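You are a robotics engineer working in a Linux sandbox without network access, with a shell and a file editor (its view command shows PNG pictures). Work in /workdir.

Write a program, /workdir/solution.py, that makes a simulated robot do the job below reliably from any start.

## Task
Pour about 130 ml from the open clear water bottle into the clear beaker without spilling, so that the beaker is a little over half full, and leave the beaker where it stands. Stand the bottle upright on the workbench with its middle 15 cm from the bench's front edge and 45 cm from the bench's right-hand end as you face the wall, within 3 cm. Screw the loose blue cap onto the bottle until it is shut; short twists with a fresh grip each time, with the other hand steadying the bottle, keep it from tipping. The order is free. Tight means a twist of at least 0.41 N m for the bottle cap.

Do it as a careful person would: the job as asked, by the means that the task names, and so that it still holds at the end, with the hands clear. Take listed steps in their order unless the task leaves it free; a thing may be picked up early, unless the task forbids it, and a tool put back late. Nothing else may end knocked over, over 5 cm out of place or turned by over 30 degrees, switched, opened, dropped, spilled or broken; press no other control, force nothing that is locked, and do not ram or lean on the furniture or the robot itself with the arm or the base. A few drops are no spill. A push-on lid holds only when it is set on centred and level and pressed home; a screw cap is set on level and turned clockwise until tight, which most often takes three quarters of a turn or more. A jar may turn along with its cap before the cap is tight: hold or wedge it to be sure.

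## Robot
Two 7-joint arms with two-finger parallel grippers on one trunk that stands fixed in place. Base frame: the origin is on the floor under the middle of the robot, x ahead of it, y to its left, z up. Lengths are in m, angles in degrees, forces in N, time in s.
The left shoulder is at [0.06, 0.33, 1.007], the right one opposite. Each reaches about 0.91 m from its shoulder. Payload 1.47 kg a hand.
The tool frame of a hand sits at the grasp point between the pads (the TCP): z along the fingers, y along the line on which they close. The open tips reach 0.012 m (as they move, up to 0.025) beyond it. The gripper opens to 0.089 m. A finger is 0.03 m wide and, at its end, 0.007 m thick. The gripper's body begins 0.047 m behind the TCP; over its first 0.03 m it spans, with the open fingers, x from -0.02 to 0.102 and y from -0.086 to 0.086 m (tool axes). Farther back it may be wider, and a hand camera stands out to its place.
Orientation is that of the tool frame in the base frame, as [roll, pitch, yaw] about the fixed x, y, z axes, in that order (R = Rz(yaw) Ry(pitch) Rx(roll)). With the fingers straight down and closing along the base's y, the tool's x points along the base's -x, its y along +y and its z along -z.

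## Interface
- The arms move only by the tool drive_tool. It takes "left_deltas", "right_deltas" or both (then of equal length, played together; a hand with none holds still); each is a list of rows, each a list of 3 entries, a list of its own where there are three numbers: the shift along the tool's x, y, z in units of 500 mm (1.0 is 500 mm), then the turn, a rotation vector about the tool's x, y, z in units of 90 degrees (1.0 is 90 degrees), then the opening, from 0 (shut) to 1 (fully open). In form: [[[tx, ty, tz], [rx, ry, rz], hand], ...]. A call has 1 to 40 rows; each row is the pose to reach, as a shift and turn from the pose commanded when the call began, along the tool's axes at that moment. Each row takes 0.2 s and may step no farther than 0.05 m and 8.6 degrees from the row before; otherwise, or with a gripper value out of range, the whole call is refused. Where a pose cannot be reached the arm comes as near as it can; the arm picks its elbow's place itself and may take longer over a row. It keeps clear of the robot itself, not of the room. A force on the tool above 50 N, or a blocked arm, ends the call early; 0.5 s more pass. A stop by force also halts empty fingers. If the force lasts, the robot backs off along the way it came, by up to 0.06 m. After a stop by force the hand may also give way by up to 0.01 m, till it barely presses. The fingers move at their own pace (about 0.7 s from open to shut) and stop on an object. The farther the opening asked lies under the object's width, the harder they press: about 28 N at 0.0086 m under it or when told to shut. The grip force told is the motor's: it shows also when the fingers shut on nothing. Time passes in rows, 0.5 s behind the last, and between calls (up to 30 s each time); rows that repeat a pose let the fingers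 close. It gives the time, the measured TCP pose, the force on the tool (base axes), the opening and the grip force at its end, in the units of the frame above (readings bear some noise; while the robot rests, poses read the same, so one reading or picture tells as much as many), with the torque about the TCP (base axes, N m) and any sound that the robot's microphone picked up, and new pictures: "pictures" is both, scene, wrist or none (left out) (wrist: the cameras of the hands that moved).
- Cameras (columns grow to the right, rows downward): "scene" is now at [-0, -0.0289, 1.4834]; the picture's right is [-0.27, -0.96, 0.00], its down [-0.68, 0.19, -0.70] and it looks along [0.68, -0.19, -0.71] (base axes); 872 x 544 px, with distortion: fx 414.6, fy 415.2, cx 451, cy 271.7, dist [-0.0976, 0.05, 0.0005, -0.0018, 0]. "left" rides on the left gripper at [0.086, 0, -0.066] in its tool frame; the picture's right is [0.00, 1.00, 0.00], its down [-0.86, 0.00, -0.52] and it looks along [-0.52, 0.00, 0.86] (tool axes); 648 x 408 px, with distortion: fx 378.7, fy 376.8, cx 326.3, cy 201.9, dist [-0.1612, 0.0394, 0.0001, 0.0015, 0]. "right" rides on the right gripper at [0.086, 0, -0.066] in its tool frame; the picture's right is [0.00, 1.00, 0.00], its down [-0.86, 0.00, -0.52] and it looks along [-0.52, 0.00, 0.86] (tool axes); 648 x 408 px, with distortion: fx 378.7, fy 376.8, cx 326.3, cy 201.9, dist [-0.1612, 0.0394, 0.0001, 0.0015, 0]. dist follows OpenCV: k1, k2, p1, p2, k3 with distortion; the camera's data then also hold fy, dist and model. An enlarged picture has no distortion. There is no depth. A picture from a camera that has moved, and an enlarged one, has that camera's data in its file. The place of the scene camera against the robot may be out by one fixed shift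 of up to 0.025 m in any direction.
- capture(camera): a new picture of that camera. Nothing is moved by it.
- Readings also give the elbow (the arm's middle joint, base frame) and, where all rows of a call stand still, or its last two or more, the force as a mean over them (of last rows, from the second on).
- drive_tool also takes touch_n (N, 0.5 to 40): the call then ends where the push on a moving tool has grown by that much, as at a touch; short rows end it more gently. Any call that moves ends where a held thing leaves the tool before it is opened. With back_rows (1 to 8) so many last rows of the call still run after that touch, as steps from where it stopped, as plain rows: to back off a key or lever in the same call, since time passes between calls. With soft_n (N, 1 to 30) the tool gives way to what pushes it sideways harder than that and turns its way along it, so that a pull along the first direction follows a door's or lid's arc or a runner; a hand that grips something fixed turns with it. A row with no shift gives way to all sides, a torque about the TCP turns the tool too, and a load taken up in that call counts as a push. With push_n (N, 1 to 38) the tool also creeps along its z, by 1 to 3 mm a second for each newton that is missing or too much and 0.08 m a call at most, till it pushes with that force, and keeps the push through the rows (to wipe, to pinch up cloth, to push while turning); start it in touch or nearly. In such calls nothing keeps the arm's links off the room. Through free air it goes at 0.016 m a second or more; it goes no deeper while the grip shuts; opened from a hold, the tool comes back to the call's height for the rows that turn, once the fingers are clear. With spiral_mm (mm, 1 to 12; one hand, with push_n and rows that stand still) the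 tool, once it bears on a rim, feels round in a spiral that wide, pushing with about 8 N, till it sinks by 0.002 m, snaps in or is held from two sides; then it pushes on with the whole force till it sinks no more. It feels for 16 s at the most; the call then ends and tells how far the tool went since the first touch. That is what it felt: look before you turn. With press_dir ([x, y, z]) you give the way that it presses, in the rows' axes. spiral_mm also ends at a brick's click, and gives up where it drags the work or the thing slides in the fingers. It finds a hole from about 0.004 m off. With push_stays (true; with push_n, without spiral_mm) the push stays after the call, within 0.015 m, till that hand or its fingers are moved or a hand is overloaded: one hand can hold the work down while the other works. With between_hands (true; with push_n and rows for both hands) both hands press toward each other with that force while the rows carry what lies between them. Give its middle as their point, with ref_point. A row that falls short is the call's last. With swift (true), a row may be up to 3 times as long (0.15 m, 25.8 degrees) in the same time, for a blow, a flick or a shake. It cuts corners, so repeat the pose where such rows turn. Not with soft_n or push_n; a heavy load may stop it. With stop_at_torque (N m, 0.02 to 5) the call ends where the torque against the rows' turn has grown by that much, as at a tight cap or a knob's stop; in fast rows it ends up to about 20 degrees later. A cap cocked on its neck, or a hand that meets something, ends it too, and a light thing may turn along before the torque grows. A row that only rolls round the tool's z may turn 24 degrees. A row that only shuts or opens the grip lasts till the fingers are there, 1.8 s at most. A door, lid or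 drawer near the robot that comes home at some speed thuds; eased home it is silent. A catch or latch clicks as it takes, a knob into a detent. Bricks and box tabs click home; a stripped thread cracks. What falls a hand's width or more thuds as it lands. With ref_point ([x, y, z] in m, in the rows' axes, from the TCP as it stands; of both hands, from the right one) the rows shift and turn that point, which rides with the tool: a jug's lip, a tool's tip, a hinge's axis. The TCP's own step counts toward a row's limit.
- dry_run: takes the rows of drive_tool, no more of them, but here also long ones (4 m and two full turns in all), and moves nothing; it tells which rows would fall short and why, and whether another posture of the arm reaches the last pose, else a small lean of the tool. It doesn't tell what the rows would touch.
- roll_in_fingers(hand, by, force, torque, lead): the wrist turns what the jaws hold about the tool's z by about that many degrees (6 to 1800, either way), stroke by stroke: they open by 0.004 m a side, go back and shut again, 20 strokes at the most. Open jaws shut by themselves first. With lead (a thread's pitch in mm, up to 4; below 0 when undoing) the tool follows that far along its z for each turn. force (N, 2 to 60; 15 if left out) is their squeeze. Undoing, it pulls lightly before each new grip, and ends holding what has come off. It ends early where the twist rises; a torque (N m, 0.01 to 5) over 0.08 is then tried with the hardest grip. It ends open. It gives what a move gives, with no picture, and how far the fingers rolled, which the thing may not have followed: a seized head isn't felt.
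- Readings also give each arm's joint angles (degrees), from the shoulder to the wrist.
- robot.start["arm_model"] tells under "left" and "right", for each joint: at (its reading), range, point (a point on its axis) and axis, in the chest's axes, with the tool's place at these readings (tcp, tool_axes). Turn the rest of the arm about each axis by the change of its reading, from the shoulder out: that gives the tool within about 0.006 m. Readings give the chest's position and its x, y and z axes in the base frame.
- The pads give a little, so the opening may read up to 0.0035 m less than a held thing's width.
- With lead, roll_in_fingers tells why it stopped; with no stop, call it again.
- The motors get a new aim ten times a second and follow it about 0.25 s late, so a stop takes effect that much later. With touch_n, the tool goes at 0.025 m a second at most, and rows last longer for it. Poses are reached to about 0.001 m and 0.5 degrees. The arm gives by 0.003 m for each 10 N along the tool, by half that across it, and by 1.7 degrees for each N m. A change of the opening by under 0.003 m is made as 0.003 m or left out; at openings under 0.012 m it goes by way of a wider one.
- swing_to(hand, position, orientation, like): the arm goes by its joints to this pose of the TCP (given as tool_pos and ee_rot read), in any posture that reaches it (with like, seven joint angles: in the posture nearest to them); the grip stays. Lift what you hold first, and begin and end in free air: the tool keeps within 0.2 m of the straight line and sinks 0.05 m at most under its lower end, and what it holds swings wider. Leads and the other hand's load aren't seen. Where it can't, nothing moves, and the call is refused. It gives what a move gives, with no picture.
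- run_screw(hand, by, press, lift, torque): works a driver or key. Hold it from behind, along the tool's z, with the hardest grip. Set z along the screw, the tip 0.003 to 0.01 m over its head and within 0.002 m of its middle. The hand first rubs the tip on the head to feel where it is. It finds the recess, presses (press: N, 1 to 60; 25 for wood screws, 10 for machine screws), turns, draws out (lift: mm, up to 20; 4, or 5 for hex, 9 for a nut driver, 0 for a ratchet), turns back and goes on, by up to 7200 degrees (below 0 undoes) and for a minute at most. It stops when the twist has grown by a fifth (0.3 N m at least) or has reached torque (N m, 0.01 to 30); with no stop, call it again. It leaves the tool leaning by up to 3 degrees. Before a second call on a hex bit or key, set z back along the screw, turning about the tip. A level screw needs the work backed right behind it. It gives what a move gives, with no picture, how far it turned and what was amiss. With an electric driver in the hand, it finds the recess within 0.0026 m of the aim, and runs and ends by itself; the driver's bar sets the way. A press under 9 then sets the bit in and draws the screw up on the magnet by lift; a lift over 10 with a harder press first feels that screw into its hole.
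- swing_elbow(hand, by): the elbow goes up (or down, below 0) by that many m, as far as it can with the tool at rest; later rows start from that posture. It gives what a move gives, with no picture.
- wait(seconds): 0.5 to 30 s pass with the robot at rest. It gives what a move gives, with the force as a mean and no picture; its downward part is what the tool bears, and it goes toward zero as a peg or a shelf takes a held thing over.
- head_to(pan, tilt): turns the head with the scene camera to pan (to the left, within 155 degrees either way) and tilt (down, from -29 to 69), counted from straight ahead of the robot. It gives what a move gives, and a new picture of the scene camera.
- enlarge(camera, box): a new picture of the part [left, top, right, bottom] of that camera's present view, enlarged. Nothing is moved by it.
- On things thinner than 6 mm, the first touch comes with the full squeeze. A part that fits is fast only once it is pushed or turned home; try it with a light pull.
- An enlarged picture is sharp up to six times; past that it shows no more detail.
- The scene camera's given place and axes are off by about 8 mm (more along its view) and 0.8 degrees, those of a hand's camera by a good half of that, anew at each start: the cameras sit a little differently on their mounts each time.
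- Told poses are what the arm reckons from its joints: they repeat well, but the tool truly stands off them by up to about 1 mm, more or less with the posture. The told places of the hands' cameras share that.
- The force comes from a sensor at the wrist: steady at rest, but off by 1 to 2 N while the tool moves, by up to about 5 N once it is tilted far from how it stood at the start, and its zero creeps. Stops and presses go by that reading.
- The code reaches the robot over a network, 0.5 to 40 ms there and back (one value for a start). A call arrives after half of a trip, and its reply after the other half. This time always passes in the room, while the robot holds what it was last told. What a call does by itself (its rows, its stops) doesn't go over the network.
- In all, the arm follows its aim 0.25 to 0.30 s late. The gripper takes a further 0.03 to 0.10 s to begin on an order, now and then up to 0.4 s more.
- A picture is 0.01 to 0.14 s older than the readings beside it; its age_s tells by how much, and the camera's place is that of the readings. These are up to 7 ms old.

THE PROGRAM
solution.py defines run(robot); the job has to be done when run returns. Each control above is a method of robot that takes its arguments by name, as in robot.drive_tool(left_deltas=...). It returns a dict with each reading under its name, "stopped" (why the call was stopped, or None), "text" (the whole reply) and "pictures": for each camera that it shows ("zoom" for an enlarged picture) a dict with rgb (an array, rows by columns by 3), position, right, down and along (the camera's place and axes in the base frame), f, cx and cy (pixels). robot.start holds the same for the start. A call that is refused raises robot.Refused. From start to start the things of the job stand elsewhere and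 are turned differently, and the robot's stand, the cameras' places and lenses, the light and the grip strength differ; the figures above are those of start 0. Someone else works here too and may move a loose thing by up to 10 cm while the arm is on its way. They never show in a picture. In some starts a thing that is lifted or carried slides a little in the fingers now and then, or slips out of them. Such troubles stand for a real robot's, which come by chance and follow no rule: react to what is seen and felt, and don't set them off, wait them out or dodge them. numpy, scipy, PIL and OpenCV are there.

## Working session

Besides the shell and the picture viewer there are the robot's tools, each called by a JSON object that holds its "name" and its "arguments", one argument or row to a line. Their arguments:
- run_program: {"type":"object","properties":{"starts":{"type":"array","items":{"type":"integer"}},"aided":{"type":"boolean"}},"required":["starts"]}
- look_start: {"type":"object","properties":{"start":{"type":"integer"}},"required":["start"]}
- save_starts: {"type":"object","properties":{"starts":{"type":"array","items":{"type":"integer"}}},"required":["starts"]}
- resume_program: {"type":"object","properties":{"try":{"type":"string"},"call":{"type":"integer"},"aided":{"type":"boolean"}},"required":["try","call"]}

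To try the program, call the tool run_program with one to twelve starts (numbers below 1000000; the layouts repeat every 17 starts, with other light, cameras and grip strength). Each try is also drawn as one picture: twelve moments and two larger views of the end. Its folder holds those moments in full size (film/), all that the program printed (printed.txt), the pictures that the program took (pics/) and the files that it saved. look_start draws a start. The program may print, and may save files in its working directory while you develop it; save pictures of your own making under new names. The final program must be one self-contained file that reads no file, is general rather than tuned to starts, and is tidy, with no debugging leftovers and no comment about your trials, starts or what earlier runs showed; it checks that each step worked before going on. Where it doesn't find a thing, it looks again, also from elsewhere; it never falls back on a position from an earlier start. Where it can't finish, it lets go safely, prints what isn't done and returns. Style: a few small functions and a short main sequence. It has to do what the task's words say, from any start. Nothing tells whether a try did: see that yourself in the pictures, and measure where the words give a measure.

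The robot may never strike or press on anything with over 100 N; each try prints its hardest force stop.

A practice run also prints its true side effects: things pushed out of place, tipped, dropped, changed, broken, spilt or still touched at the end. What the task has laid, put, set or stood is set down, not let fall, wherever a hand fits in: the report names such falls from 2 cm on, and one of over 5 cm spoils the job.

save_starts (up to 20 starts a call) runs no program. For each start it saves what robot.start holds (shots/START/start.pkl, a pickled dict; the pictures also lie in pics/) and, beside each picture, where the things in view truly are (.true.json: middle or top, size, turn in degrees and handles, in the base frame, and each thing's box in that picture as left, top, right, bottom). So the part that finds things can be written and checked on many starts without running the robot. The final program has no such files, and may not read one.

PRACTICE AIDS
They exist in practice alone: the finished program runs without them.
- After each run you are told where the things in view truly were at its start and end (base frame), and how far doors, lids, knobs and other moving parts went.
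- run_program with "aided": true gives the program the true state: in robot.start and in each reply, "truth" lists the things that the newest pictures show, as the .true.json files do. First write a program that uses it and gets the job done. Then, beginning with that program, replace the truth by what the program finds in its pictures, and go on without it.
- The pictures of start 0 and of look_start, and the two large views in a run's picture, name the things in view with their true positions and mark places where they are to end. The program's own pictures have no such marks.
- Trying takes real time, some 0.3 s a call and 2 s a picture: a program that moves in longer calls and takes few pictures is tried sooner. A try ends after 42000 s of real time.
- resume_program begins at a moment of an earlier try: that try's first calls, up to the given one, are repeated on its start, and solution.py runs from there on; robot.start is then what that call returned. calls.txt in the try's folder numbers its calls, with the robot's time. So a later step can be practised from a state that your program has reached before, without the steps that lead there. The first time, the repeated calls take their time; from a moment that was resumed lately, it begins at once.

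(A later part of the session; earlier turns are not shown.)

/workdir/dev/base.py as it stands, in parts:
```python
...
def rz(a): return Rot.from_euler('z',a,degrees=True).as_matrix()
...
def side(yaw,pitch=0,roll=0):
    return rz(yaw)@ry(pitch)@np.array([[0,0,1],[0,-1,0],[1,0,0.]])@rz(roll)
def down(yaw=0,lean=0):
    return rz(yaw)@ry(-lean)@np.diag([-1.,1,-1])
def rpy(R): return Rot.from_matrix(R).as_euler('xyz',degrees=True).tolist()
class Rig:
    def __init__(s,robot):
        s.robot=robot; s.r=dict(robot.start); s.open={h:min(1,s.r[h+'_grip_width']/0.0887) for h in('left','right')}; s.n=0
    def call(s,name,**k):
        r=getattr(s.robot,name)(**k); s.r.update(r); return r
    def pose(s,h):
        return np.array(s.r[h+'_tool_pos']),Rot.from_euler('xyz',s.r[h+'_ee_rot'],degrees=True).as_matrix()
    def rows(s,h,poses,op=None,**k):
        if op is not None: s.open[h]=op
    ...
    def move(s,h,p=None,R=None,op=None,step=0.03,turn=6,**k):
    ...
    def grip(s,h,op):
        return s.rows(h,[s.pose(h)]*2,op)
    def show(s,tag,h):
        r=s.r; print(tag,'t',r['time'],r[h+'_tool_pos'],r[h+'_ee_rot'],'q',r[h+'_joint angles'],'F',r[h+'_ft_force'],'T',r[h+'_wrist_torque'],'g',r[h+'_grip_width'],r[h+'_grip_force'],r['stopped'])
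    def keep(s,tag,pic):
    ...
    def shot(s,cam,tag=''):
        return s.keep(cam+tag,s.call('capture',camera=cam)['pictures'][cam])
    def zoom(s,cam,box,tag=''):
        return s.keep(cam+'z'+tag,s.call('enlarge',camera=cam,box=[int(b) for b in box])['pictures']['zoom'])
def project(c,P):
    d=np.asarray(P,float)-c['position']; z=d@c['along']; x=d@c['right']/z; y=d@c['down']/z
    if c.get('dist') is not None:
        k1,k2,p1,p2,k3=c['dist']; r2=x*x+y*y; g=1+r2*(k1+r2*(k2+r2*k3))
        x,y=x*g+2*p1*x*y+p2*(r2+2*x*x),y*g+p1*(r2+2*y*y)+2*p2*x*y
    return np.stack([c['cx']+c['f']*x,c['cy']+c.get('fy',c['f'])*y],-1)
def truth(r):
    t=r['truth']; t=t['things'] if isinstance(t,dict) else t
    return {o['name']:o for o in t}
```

View /workdir/view/a.png

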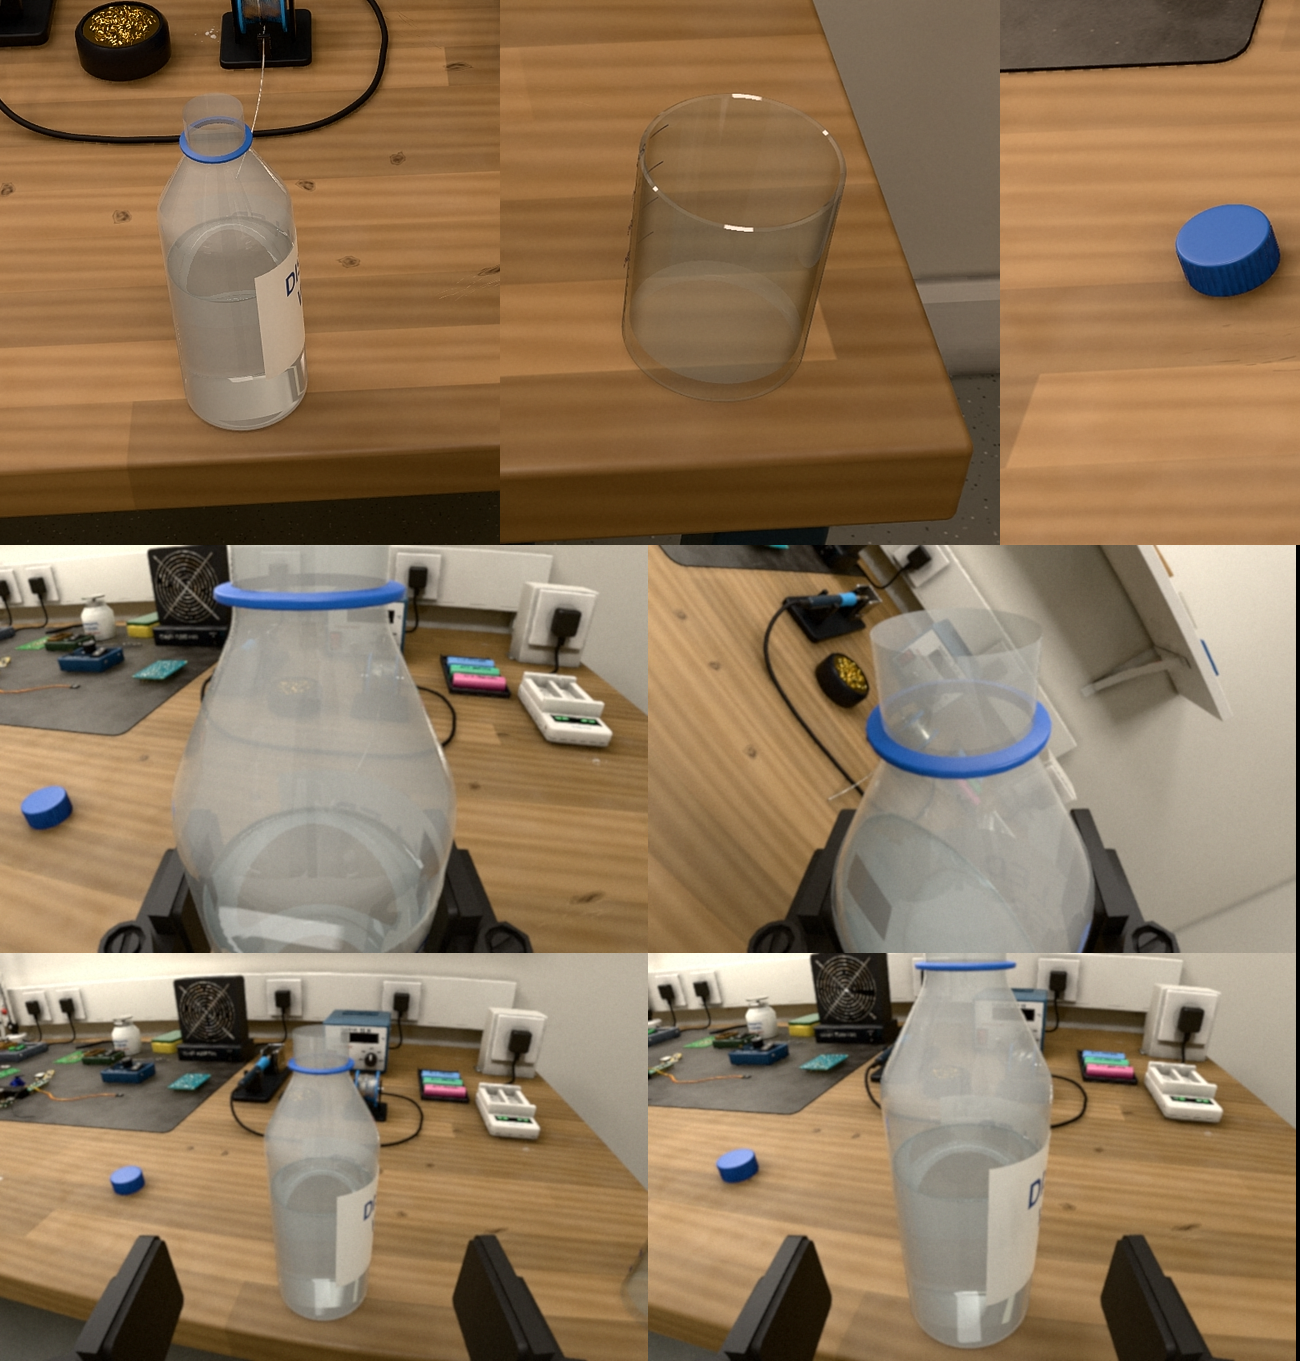

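```bash
cd /workdir; cat dev/base.py > solution.py; cat >> solution.py <<'EOF'
def aim(eye,target,camera_up=True):
    a=np.array(target,float)-eye; a/=np.linalg.norm(a)
    r=np.cross(a,[0,0,1]); r/=np.linalg.norm(r)
    if not camera_up: r=-r
    C=np.c_[r,np.cross(a,r),a]
    Ct=np.c_[[0,1,0],[-0.855,0,-0.519],[-0.519,0,0.855]]
    R=Rot.from_matrix(C@Ct.T).as_matrix()
    return eye-R@np.array([0.086,0,-0.066]),R
def weigh(g,n=6):
    f=[g.call('wait',seconds=0.5)['right_ft_force'] for _ in range(n)]
    return np.mean(f,0)
def run(robot):
    g=Rig(robot); T=truth(robot.start); log=open('log.txt','w')
    def L(*a): print(*a,file=log,flush=True)
    b=np.array(T['water bottle']['centre']); k=np.array(T['beaker']['centre'])
    r=g.move('left',[0.35,0.40,1.2],down(0))
    L('zero down',weigh(g))
    r=g.call('swing_to',hand='right',position=[0.45,-0.2,1.12],orientation=rpy(side(0)),like=[30,10,5,135,-150,55,150]); g.show('swing','right')
    L('zero side',weigh(g))
    for roll in (-40,-80,0):
        g.move('right',None,side(0,0,roll)); L('zero roll',roll,g.r['time'],weigh(g))
    r=g.call('head_to',pan=-8,tilt=42)
    R=side(5); a=R[:,2]; P=np.array([b[0],b[1],0.85+0.08])
    g.move('right',P-0.15*a+[0,0,0.06],side(5,-10)); c=g.shot('right'); u,v=project(c,b); g.zoom('right',[u-200,v-150,u+200,v+150])
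    u,v=project(c,b+[0,0,0.08]); g.zoom('right',[u-60,v-40,u+60,v+40])
    g.move('right',P-0.07*a,R); g.move('right',P,R,step=0.015); g.show('at','right')
    L('zero at',g.r['time'],weigh(g))
    r=g.grip('right',0.5); g.show('grip','right'); g.shot('right')
    g.move('right',P+[0,0,0.11],R,step=0.015); g.show('lift','right'); L('lift',g.r['time'],weigh(g)); g.shot('right')
    yaw=np.degrees(np.arctan2(k[1]-0.1+0.33,k[0]-0.06))-25
    left=rz(yaw)@[0,1,0]
    lip_t=np.array([0.188-0.08,-0.0135,0])
    def pose(t,h):
        R=side(yaw,0,-t); lip=np.array([k[0],k[1],0.85+h])-0.012*left
        return lip-R@lip_t,R
    p,R=pose(0,0.29); p=p-0.05*left
    g.move('right',p,R,step=0.02); g.show('over','right')
    g.move('right',*pose(45,0.19),step=0.02,turn=4); g.show('45','right'); g.shot('right')
    pl,Rl=aim(k+np.array([-0.05,0.32,0.16]),k+[0,0,0.03],False)
    g.move('left',pl,Rl); g.show('left','left')
    def look():
        c=g.shot('left'); u,v=project(c,k+[0,0,0.03]); g.zoom('left',[u-130,v-100,u+130,v+100])
    g.move('right',*pose(60,0.14),step=0.02,turn=3); g.show('60','right'); w0=weigh(g,10); L(60,g.r['time'],w0)
    g.shot('right'); g.shot('scene'); look(); seen=False
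    for t in range(62,100,2):
        g.move('right',*pose(t,max(0.112,0.14-0.0015*(t-60))),turn=1)
        f=[g.call('wait',seconds=0.5)['right_ft_force'][2] for _ in range(6)]
        L(t,g.r['time'],f,g.r['right_grip_width'],g.r['right_wrist_torque'])
        d=np.mean(f[2:])-w0[2]
        if d>0.5 and not seen: seen=True; look()
        if d>1.15: break
    g.show('end','right'); g.shot('right'); g.shot('scene'); look()
    L('end',g.r['time'],weigh(g,10))
    g.move('right',*pose(60,0.14),step=0.02,turn=3); L(60,g.r['time'],weigh(g,10))
    g.move('right',*pose(45,0.19),step=0.02,turn=4); g.move('right',p,side(yaw),step=0.02); L('up',weigh(g)); look()
    g.move('left',[0.35,0.40,1.2],down(0))
    g.move('right',P+[0,0,0.11],side(5),step=0.02); L('lift',g.r['time'],weigh(g)); g.shot('right')
    g.move('right',P+[0,0,0.03],side(5))
    r=g.move('right',P-[0,0,0.005],side(5),step=0.003,touch_n=4); g.show('down','right')
    g.grip('right',1); L('zero',g.r['time'],weigh(g)); g.move('right',P-0.1*a,side(5)); g.show('out','right')
    g.move('right',[0.45,-0.3,1.15],side(-20))
    c=g.shot('scene'); u,v=project(c,k); g.zoom('scene',[u-45,v-45,u+45,v+45])
EOF
```

```text
(no output)
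```

{"name": "run_program", "arguments": {
  "starts": [3],
  "aided": true
}}

```text
start 3: the program ran to its end; ended at 263 s after 234 calls; force stops 0; side effects: none; picture: runs/003_start3/film.png
truly, at the start (base frame, m): water bottle middle [0.612, -0.022, 0.944], turned -17.0 degrees; beaker middle [0.608, -0.163, 0.893], turned -117.0 degrees; workbench middle [0.95, 0.6, 0.425], turned -90.0 degrees
truly, at the end (base frame, m): water bottle middle [0.614, -0.022, 0.944], turned -16.0 degrees; beaker middle [0.608, -0.163, 0.893], turned -117.0 degrees; workbench middle [0.95, 0.6, 0.425], turned -90.0 degrees
truly, parts that move: solder spool turns from 0 (shut) to 360 (open) degrees: -0 at the start, -0 to -0 on the way, -0 at the end; left bay's plus spring slides from 0 (shut) to 2 (open) mm: -0 at the start, -0 to -0 on the way, -0 at the end; right bay's plus spring slides from 0 (shut) to 2 (open) mm: -0 at the start, -0 to -0 on the way, -0 at the end
swing t 15.1 [0.45, -0.2003, 1.1197] [-94.1, -89.8, -85.9] q [26.7, -47.9, 0.8, 162.0, -128.2, 35.5, 134.9] F [0.1, -0.1, 0.3] T [-0.01, 0.02, -0.01] g 0.0887 0.2 None
at t 55.6 [0.612, -0.021, 0.9305] [-81.1, -90.0, -93.6] q [28.2, 23.3, 12.6, 126.8, -142.5, 67.9, 157.7] F [0.2, 0.1, 0.0] T [-0.01, -0.02, -0.02] g 0.0887 0.1 None
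grip t 62.9 [0.6115, -0.0211, 0.9309] [84.5, -90.0, 100.9] q [28.2, 23.2, 12.6, 126.9, -142.5, 67.9, 157.9] F [-0.4, 0.1, 0.1] T [0.04, -0.07, -0.06] g 0.0623 27.8 None
lift t 65.7 [0.6119, -0.0216, 1.04] [-63.0, -90.0, -112.1] q [26.1, 9.1, 13.3, 125.3, -136.2, 54.8, 148.4] F [0.1, 0.2, -3.4] T [-0.01, -0.04, -0.03] g 0.0623 28.2 None
over t 75.4 [0.5844, -0.2352, 1.0323] [109.9, -89.7, 52.2] q [18.8, -5.6, 6.8, 144.2, -128.1, 60.8, 148.8] F [0.2, 0.3, -3.2] T [-0.01, 0.0, -0.07] g 0.0623 28.1 None
45 t 79.1 [0.5781, -0.2559, 0.973] [89.6, -45.4, 72.0] q [17.5, 1.7, 6.9, 147.8, -133.2, 68.5, 113.6] F [0.1, 0.4, -3.2] T [0.05, -0.03, -0.08] g 0.0623 28.3 None
left t 83.6 [0.5335, 0.1167, 1.0803] [-175.3, 30.7, 115.9] q [149.7, -105.2, -35.7, 107.2, -89.0, 114.7, -175.4] F [-0.1, -0.2, 0.1] T [0.03, -0.03, 0.01] g 0.0887 0.0 None
60 t 85.8 [0.5737, -0.2701, 0.9483] [90.4, -29.9, 72.1] q [16.7, 4.2, 5.8, 149.7, -136.7, 70.3, 102.0] F [0.1, 0.4, -3.3] T [0.04, -0.03, -0.07] g 0.0623 28.1 None
end t 196.1 [0.5707, -0.2777, 0.9722] [90.1, -2.1, 71.9] q [16.3, -0.8, 4.9, 150.6, -136.5, 67.0, 71.9] F [0.5, 0.3, -2.1] T [0.0, -0.01, -0.08] g 0.0623 27.8 None
down t 249.5 [0.6127, -0.0222, 0.9305] [-7.8, -90.0, -167.2] q [26.1, 23.5, 14.6, 126.8, -142.8, 68.5, 157.4] F [0.3, 1.1, 0.0] T [-0.01, -0.04, -0.08] g 0.0623 28.3 stopped in row 16 (right hand): the force on the tool changed by as much as was asked; the commanded pose now lies on the row's line, as far along as the tool got
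out t 258.6 [0.5117, -0.0316, 0.9299] [-168.7, -90.0, -6.2] q [30.6, 13.2, 20.0, 143.4, -133.5, 76.3, 159.5] F [0.3, 0.3, 0.1] T [-0.01, 0.0, -0.06] g 0.0887 0.1 None
```

```bash
cd /workdir/runs/003_start3; cat log.txt; ls *.pkl | tr '\n' ' '; python3 -c "
import cv2,numpy as np,pickle,glob
P={f[:3]:pickle.load(open(f,'rb')) for f in sorted(glob.glob('*.pkl'))}
ims=[]
for k,p in P.items():
    im=cv2.resize(p['rgb'][:,:,::-1],(436,272),interpolation=cv2.INTER_AREA); cv2.putText(im,k,(5,20),0,0.6,(0,255,255),2); ims.append(im)
while len(ims)%4: ims.append(ims[0]*0)
cv2.imwrite('/workdir/view/a.png',np.vstack([np.hstack(ims[i:i+4]) for i in range(0,len(ims),4)]))
"
```

```text
zero down [-0.0167  0.05    0.2   ]
zero side [0.1667 0.0333 0.15  ]
zero roll -40 23.6 [0.0167 0.1    0.0167]
zero roll -80 32.1 [ 0.1     0.2    -0.0167]
zero roll 0 42.5 [0.1167 0.0333 0.1333]
zero at 55.6 [0.1167 0.25   0.    ]
lift 65.7 [ 0.2167  0.1167 -3.3167]
60 95.8 [ 0.17  0.36 -3.28]
62 103.0 [-3.1, -3.2, -3.2, -3.2, -3.4, -3.3] 0.0623 [0.06, -0.03, -0.03]
64 110.1 [-3.0, -3.1, -3.1, -3.2, -3.1, -3.1] 0.0623 [0.06, 0.01, -0.05]
66 117.2 [-3.4, -3.3, -3.3, -3.3, -3.3, -3.4] 0.0623 [0.05, -0.06, -0.06]
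68 124.4 [-3.5, -3.4, -3.4, -3.4, -3.4, -3.3] 0.0623 [0.04, -0.04, -0.06]
70 131.5 [-3.4, -3.4, -3.5, -3.4, -3.4, -3.4] 0.0623 [0.04, -0.05, -0.04]
72 138.6 [-3.3, -3.3, -3.3, -3.0, -3.3, -3.2] 0.0623 [0.04, -0.02, -0.08]
74 145.8 [-2.9, -3.1, -3.0, -3.2, -3.0, -3.0] 0.0623 [0.06, 0.0, -0.08]
76 152.9 [-3.4, -3.3, -3.3, -3.4, -3.4, -3.3] 0.0623 [0.03, -0.04, -0.08]
78 160.0 [-3.3, -3.2, -3.2, -3.2, -3.2, -3.3] 0.0623 [0.03, -0.04, -0.07]
80 167.4 [-3.2, -3.5, -3.3, -3.2, -3.3, -3.4] 0.0623 [0.03, -0.04, -0.1]
82 174.7 [-3.0, -3.0, -3.0, -2.9, -3.0, -2.9] 0.0623 [0.02, 0.0, -0.08]
84 181.8 [-2.9, -2.9, -2.9, -2.6, -3.0, -2.7] 0.0623 [0.02, -0.03, -0.07]
86 188.9 [-2.6, -2.3, -2.4, -2.2, -2.1, -2.4] 0.0623 [0.0, -0.01, -0.08]
88 196.1 [-2.0, -2.1, -2.0, -2.1, -1.9, -2.1] 0.0623 [0.0, -0.01, -0.08]
end 196.1 [ 0.44  0.34 -1.95]
60 209.5 [ 0.21  0.27 -1.76]
up [ 0.2     0.4    -1.9833]
lift 238.4 [ 0.2333  0.4    -1.85  ]
zero 251.0 [0.2333 0.5167 0.1   ]
001_right.pkl 002_rightz.pkl 003_rightz.pkl 004_right.pkl 005_right.pkl 006_right.pkl 007_right.pkl 008_scene.pkl 009_left.pkl 010_leftz.pkl 011_left.pkl 012_leftz.pkl 013_right.pkl 014_scene.pkl 015_left.pkl 016_leftz.pkl 017_left.pkl 018_leftz.pkl 019_right.pkl 020_scene.pkl 021_scenez.pkl 
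```

View /workdir/view/a.png

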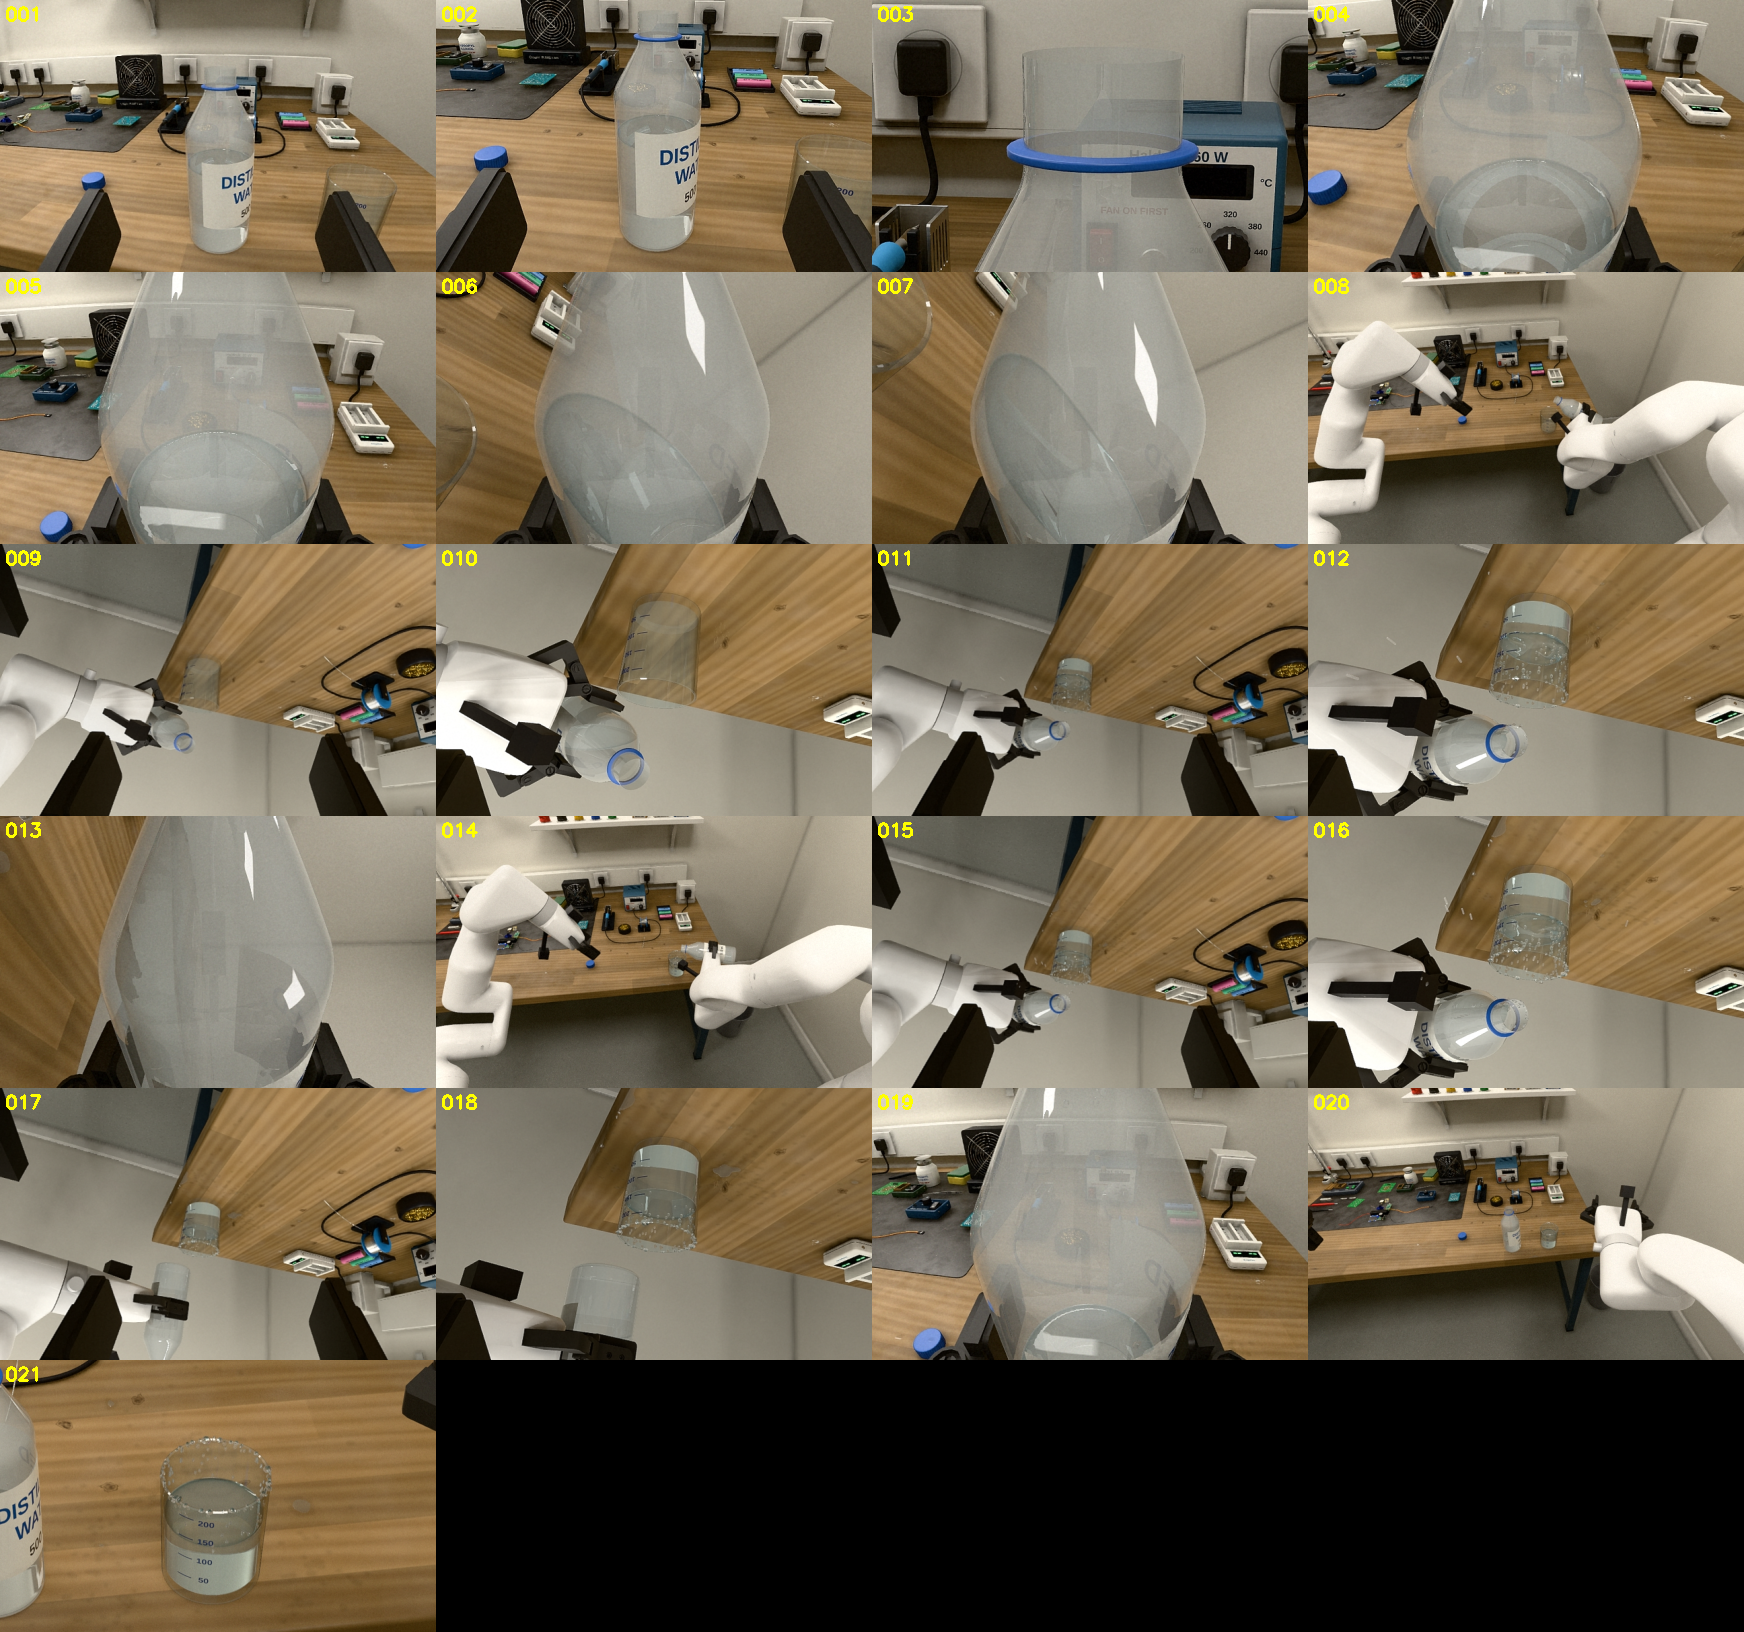

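```bash
cd /workdir/runs/003_start3; python3 -c "
import cv2,numpy as np,pickle,glob
P={f[:3]:pickle.load(open(f,'rb'))['rgb'][:,:,::-1] for f in sorted(glob.glob('*.pkl'))}
print(P['016'].shape,P['021'].shape)
a=cv2.resize(P['012'][40:400,200:480][::-1,::-1],None,fx=1.5,fy=1.5);b=cv2.resize(P['018'][40:400,200:480][::-1,::-1],None,fx=1.5,fy=1.5)
cv2.imwrite('/workdir/view/a.png',np.hstack([a,b,P['021'][:540,250:680]]))
"
```

```text
(411, 648, 3) (545, 872, 3)
```

View /workdir/view/a.png

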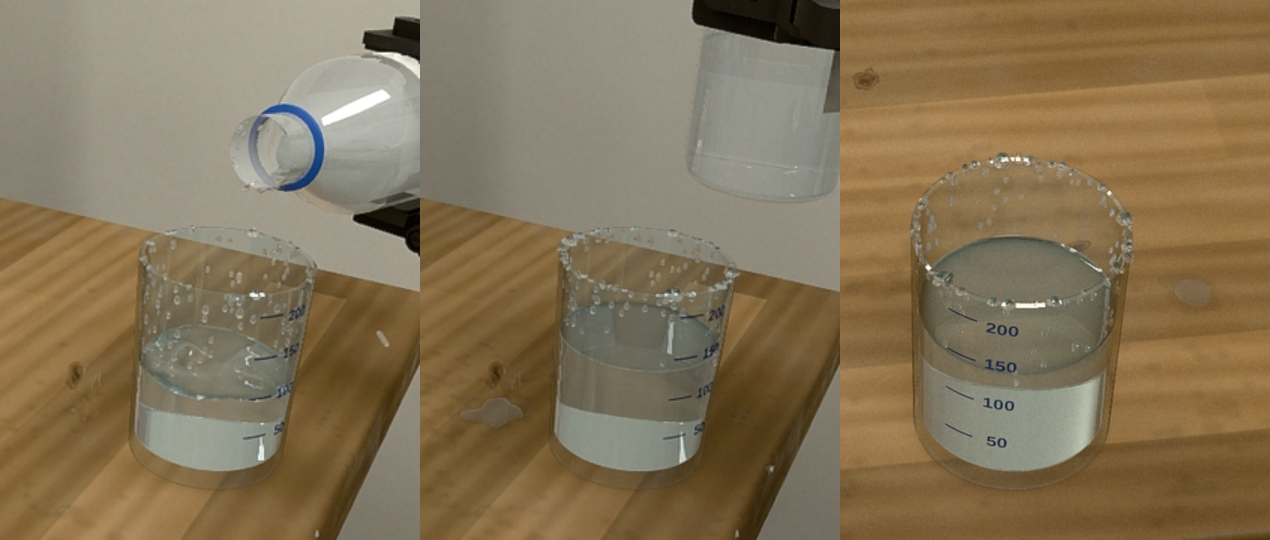

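```bash
cd /workdir/runs/003_start3; python3 -c "
import cv2,numpy as np,pickle,glob,sys
sys.path.insert(0,'/workdir/dev')
from base import *
P={f[:3]:pickle.load(open(f,'rb')) for f in sorted(glob.glob('*.pkl'))}
o=[]
for k in ['012','016','018']:
    d=cv2.GaussianBlur(P[k]['rgb'].astype(np.float32)+10,(0,0),0.7)/cv2.GaussianBlur(P['010']['rgb'].astype(np.float32)+10,(0,0),0.7)
    o.append(cv2.resize(np.clip(128+200*np.log(d),0,255).astype(np.uint8)[60:270,240:420][::-1,::-1,::-1],None,fx=2,fy=2))
cv2.imwrite('/workdir/view/a.png',np.hstack(o))
# bottle profile: put pixels on the vertical plane through the axis
c=P['002']; b=np.array([0.612,-0.022,0.85]); a=b-c['position']; a[2]=0; a/=np.linalg.norm(a); l=np.array([a[1],-a[0],0])
s,z=np.meshgrid(np.arange(-0.05,0.05,0.00025),np.arange(0.205,-0.015,-0.00025))
o=[]
for c in (P['002'],P['003']):
    uv=project(c,b+s[...,None]*l+z[...,None]*np.array([0,0,1.])).astype(np.float32)
    im=cv2.remap(c['rgb'][:,:,::-1].copy(),uv[...,0],uv[...,1],cv2.INTER_CUBIC)
    for h in range(0,201,10):
        y=int((0.205-h/1000)/0.00025); cv2.line(im,(0,y),(25,y),(0,255,255),1); cv2.putText(im,str(h),(26,y+4),0,0.35,(0,255,255),1)
    for h in range(-40,41,10): x=int((h/1000+0.05)/0.00025); cv2.line(im,(x,0),(x,15),(0,255,255),1)
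    o.append(im)
cv2.imwrite('/workdir/view/b.png',np.hstack(o)); print(c['position'],b)
"
```

```text
[ 0.3829 -0.0431  1.0628] [ 0.612 -0.022  0.85 ]
```

View /workdir/view/a.png

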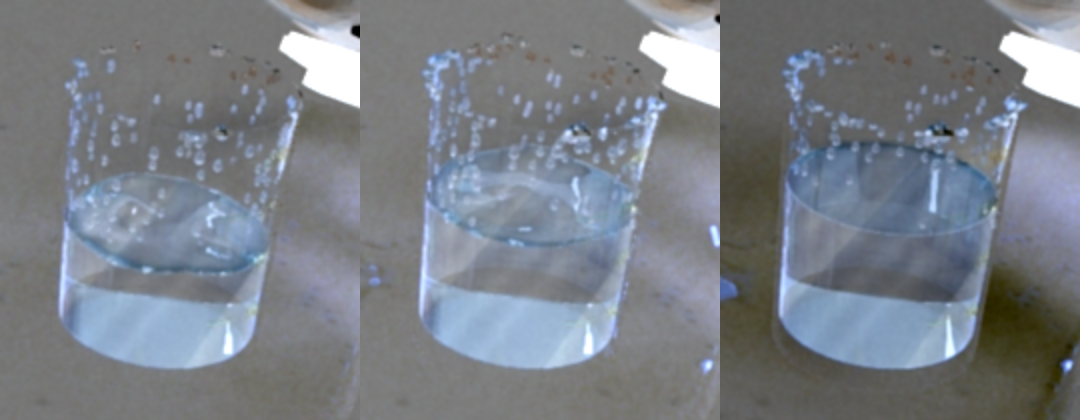

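View /workdir/view/b.png

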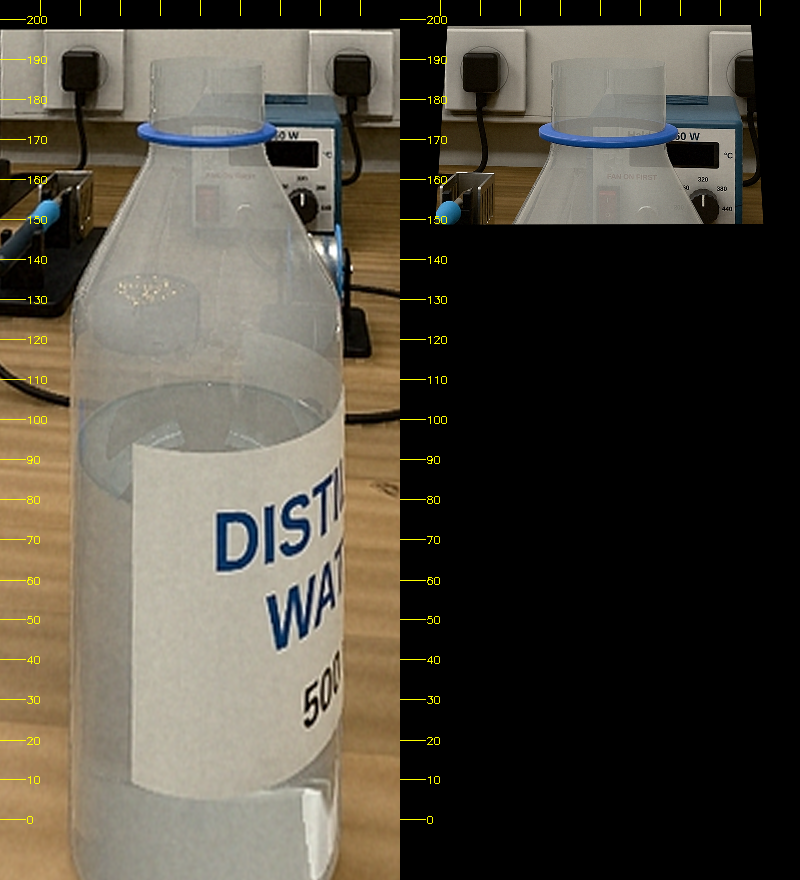

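```bash
cd /workdir; python3 -c "
import cv2,numpy as np,pickle,glob,sys
sys.path.insert(0,'/workdir/dev')
from base import *
o=[]
for i,h in ((1,'left'),(4,'right'),(8,'left')):
    s=pickle.load(open(f'shots/{i}/start.pkl','rb')); c=s['pictures'][h]
    p=np.array(s[h+'_tool_pos']); R=Rot.from_euler('xyz',s[h+'_ee_rot'],degrees=True).as_matrix(); w=s[h+'_grip_width']/2
    print(w,R.T@(c['position']-p),R.T@c['along'],R.T@c['right'],c['f'],c['cx'],c['cy'],c['rgb'].shape)
    im=cv2.resize((255*(c['rgb'][:,:,::-1]/255.)**0.6).astype(np.uint8),None,fx=2,fy=2,interpolation=cv2.INTER_CUBIC)
    for sg in(-1,1):
        pts=np.array([[-.015,w,-.03],[-.015,w,.012],[.015,w,.012],[.015,w+.007,.012],[.015,w+.007,-.03],[.015,w,-.03],[.015,w,.012]])*[1,sg,1]
        cv2.polylines(im,[((project(c,p+pts@R.T)+.5)*2-.5).astype(np.int32)],False,(0,255,0),1)
    o.append(im[-320:])
cv2.imwrite('/workdir/view/a.png',np.vstack([x[:,:1290] for x in o]))
"
```

```text
0.0444 [ 0.0864 -0.0009 -0.0666] [-0.5176  0.0003  0.8556] [-0.0026  1.     -0.0021] 378.7 326.3 201.9 (408, 648, 3)
0.04435 [ 0.0832  0.0014 -0.062 ] [-0.5179  0.0001  0.8555] [-0.0007  1.     -0.0006] 378.7 326.3 201.9 (408, 648, 3)
0.04435 [ 0.0863 -0.0013 -0.0666] [-0.5169 -0.0005  0.856 ] [0.0014 1.     0.0013] 378.7 326.3 201.9 (408, 648, 3)
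```

View /workdir/view/a.png

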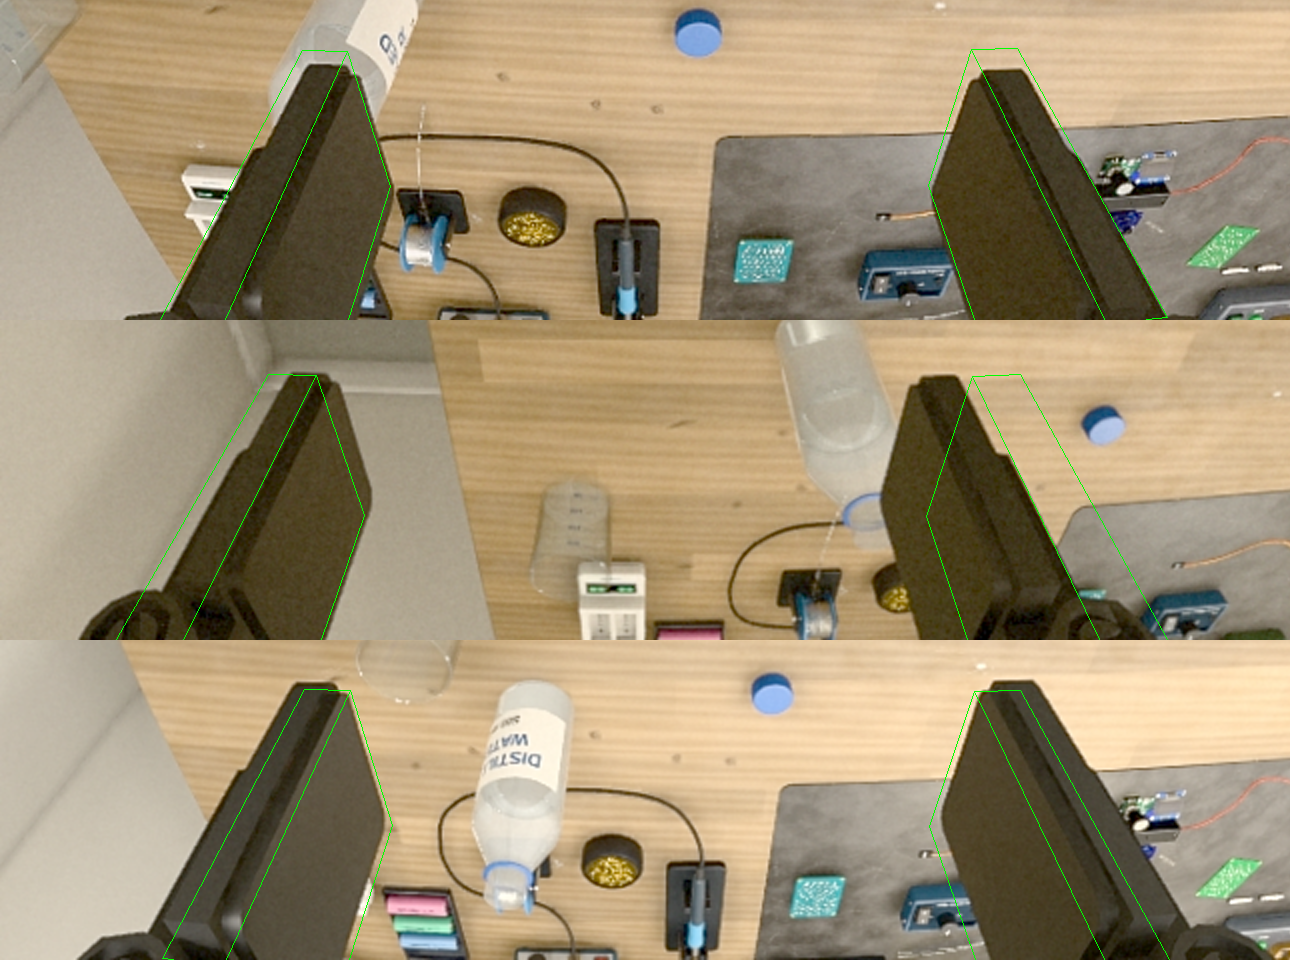

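```bash
cd /workdir; sed -i '1i import warnings; warnings.simplefilter("ignore")' dev/base.py; python3 - <<'EOF'
s=open('/workdir/dev/base.py').read()
s=s.replace("r=s.r; print(tag,","r=s.r; L(tag,").replace("class Rig:","LOG=[]\ndef L(*a):\n    if not LOG: LOG.append(open('log.txt','w'))\n    print(*a,file=LOG[0],flush=True)\nclass Rig:")
open('/workdir/dev/base.py','w').write(s)
EOF
cat dev/base.py > solution.py; cat >> solution.py <<'EOF'
def extra(r): return [l for l in r['text'].split('\n') if not l.startswith(('left_','right_','chest','head','time'))]
def run(robot):
    g=Rig(robot); T=truth(robot.start)
    b=np.array(T['water bottle']['centre']); w=np.array(T['workbench']['centre']); front=w[0]-0.4; end=w[1]-0.99
    cap=np.array([front+0.14,end+0.57,0.85]); spot=np.array([front+0.06,0.13,0.85])
    g.move('left',[0.38,0.33,1.2],down(0)); g.shot('left','cal')
    r=g.call('swing_to',hand='right',position=[0.45,-0.3,1.12],orientation=rpy(side(-15)),like=[20,-10,5,150,-140,45,140]); g.show('swing','right'); g.shot('right','cal')
    for yaw,lean,p in ((-25,15,[0.5,0.35,1.1]),(40,10,[0.55,0.15,1.15]),(70,30,[0.6,0.1,1.15]),(10,35,[0.6,0.3,1.1]),(0,-10,[0.55,0.25,1.1])):
        g.move('left',p,down(yaw,lean)); g.show('cal','left'); g.shot('left','cal')
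    r=robot.dry_run(left_deltas=[[[-0.2,0,0],[0,0,0],1],[[-0.9,0,0],[0,0,0],1]]); L({k:v for k,v in r.items() if k!='pictures'})
    r=robot.dry_run(left_deltas=[[[0.05,0,0],[0,0,0],1]]); L({k:v for k,v in r.items() if k!='pictures'})
    g.move('left',[0.38,0.33,1.2],down(0))
    R=side(10); a=R[:,2]; P=np.array([b[0],b[1],0.85+0.092])
    g.move('right',P-0.12*a+[0,0,0.05],R); g.move('right',P-0.07*a,R); g.move('right',P,R,step=0.015)
    g.grip('right',0.5); g.shot('right')
    g.move('right',P+[0,0,0.01],R,step=0.01)
    R=side(25); g.move('right',spot+[0,0,0.102],R,step=0.02); g.move('right',spot+[0,0,0.085],R,step=0.003,touch_n=4); g.show('set','right')
    g.grip('right',1); g.move('right',spot+[0,0,0.075],R); g.grip('right',0.5); g.show('steady','right')
    g.move('left',cap+[0,0,0.12],down(0)); g.shot('left','cal'); g.move('left',cap+[0,0,0.06],down(0),op=0.6); g.shot('left')
    g.move('left',cap+[0,0,0.0],down(0),step=0.003,touch_n=4); g.show('touch','left') if False else None
    g.show('touch','left'); g.shot('left')
    g.move('left',cap+[0,0,0.026],down(0)); g.grip('left',0.2); g.show('capgrip','left'); g.shot('left')
    g.move('left',cap+[0,0,0.245],down(0)); g.shot('left')
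    g.move('left',spot+[0,0,0.235],down(0)); g.show('hover','left'); g.shot('left'); g.shot('scene'); L(g.r['truth'])
    r=g.move('left',spot+[0,0,0.19],down(0),step=0.002,touch_n=4); g.show('on','left'); g.shot('left'); g.show('','right')
    for i in range(3):
        r=g.call('roll_in_fingers',hand='left',by=720,force=15,torque=0.55,lead=3); g.show('roll','left'); g.show('','right'); L(extra(r)); L([k for k in r if k not in robot.start]); g.shot('left')
        if i==0: c=g.shot('scene'); u,v=project(c,spot+[0,0,0.18]); g.zoom('scene',[u-70,v-70,u+70,v+40])
        if i==1: break
    g.move('left',spot+[0,0,0.26],down(0),op=0.7); g.shot('left'); g.move('left',[0.38,0.33,1.2],down(0))
    g.grip('right',1); g.move('right',spot+[0,0,0.13]-0.1*R[:,2],R); c=g.shot('right'); u,v=project(c,spot+[0,0,0.18]); g.zoom('right',[u-70,v-50,u+70,v+50])
EOF
```

```text
(no output)
```

{"name": "run_program", "arguments": {
  "starts": [3],
  "aided": true
}}

```text
start 3: the program ran to its end; ended at 125 s after 57 calls; force stops 0; side effects: none; picture: runs/004_start3/film.png
truly, at the start (base frame, m): water bottle middle [0.612, -0.022, 0.944], turned -17.0 degrees; beaker middle [0.608, -0.163, 0.893], turned -117.0 degrees; workbench middle [0.95, 0.6, 0.425], turned -90.0 degrees
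truly, at the end (base frame, m): water bottle middle [0.609, 0.129, 0.944], turned -5.0 degrees; beaker middle [0.608, -0.163, 0.893], turned -117.0 degrees; workbench middle [0.95, 0.6, 0.425], turned -90.0 degrees; bottle cap middle [0.609, 0.129, 1.033], turned 2.0 degrees; solder wire middle [0.888, -0.052, 0.876]; brass tip cleaner middle [0.91, 0.04, 0.863], turned -90.0 degrees; iron cord middle [0.902, -0.032, 0.857]; solder spool middle [0.92, -0.055, 0.888], turned to -0.0 degrees (shut 0.0, open 360.0); solder reel stand middle [0.92, -0.055, 0.874], turned -90.0 degrees
truly, parts that move: encoder knob turns from 0 (shut) to 360 (open) degrees: 0 at the start, 0 to 0 on the way, 0 at the end; solder spool turns from 0 (shut) to 360 (open) degrees: -0 at the start, -0 to -0 on the way, -0 at the end; left bay's plus spring slides from 0 (shut) to 2 (open) mm: -0 at the start, -0 to -0 on the way, -0 at the end; right bay's plus spring slides from 0 (shut) to 2 (open) mm: -0 at the start, -0 to -0 on the way, -0 at the end; servo tester switch turns from -12 (shut) to 12 (open) degrees: -12 at the start, -12 to -12 on the way, -12 at the end; servo tester dial turns from -90 (shut) to 90 (open) degrees: 0 at the start, 0 to 0 on the way, 0 at the end; station switch turns from -12 (shut) to 12 (open) degrees: -12 at the start, -12 to -12 on the way, -12 at the end
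```

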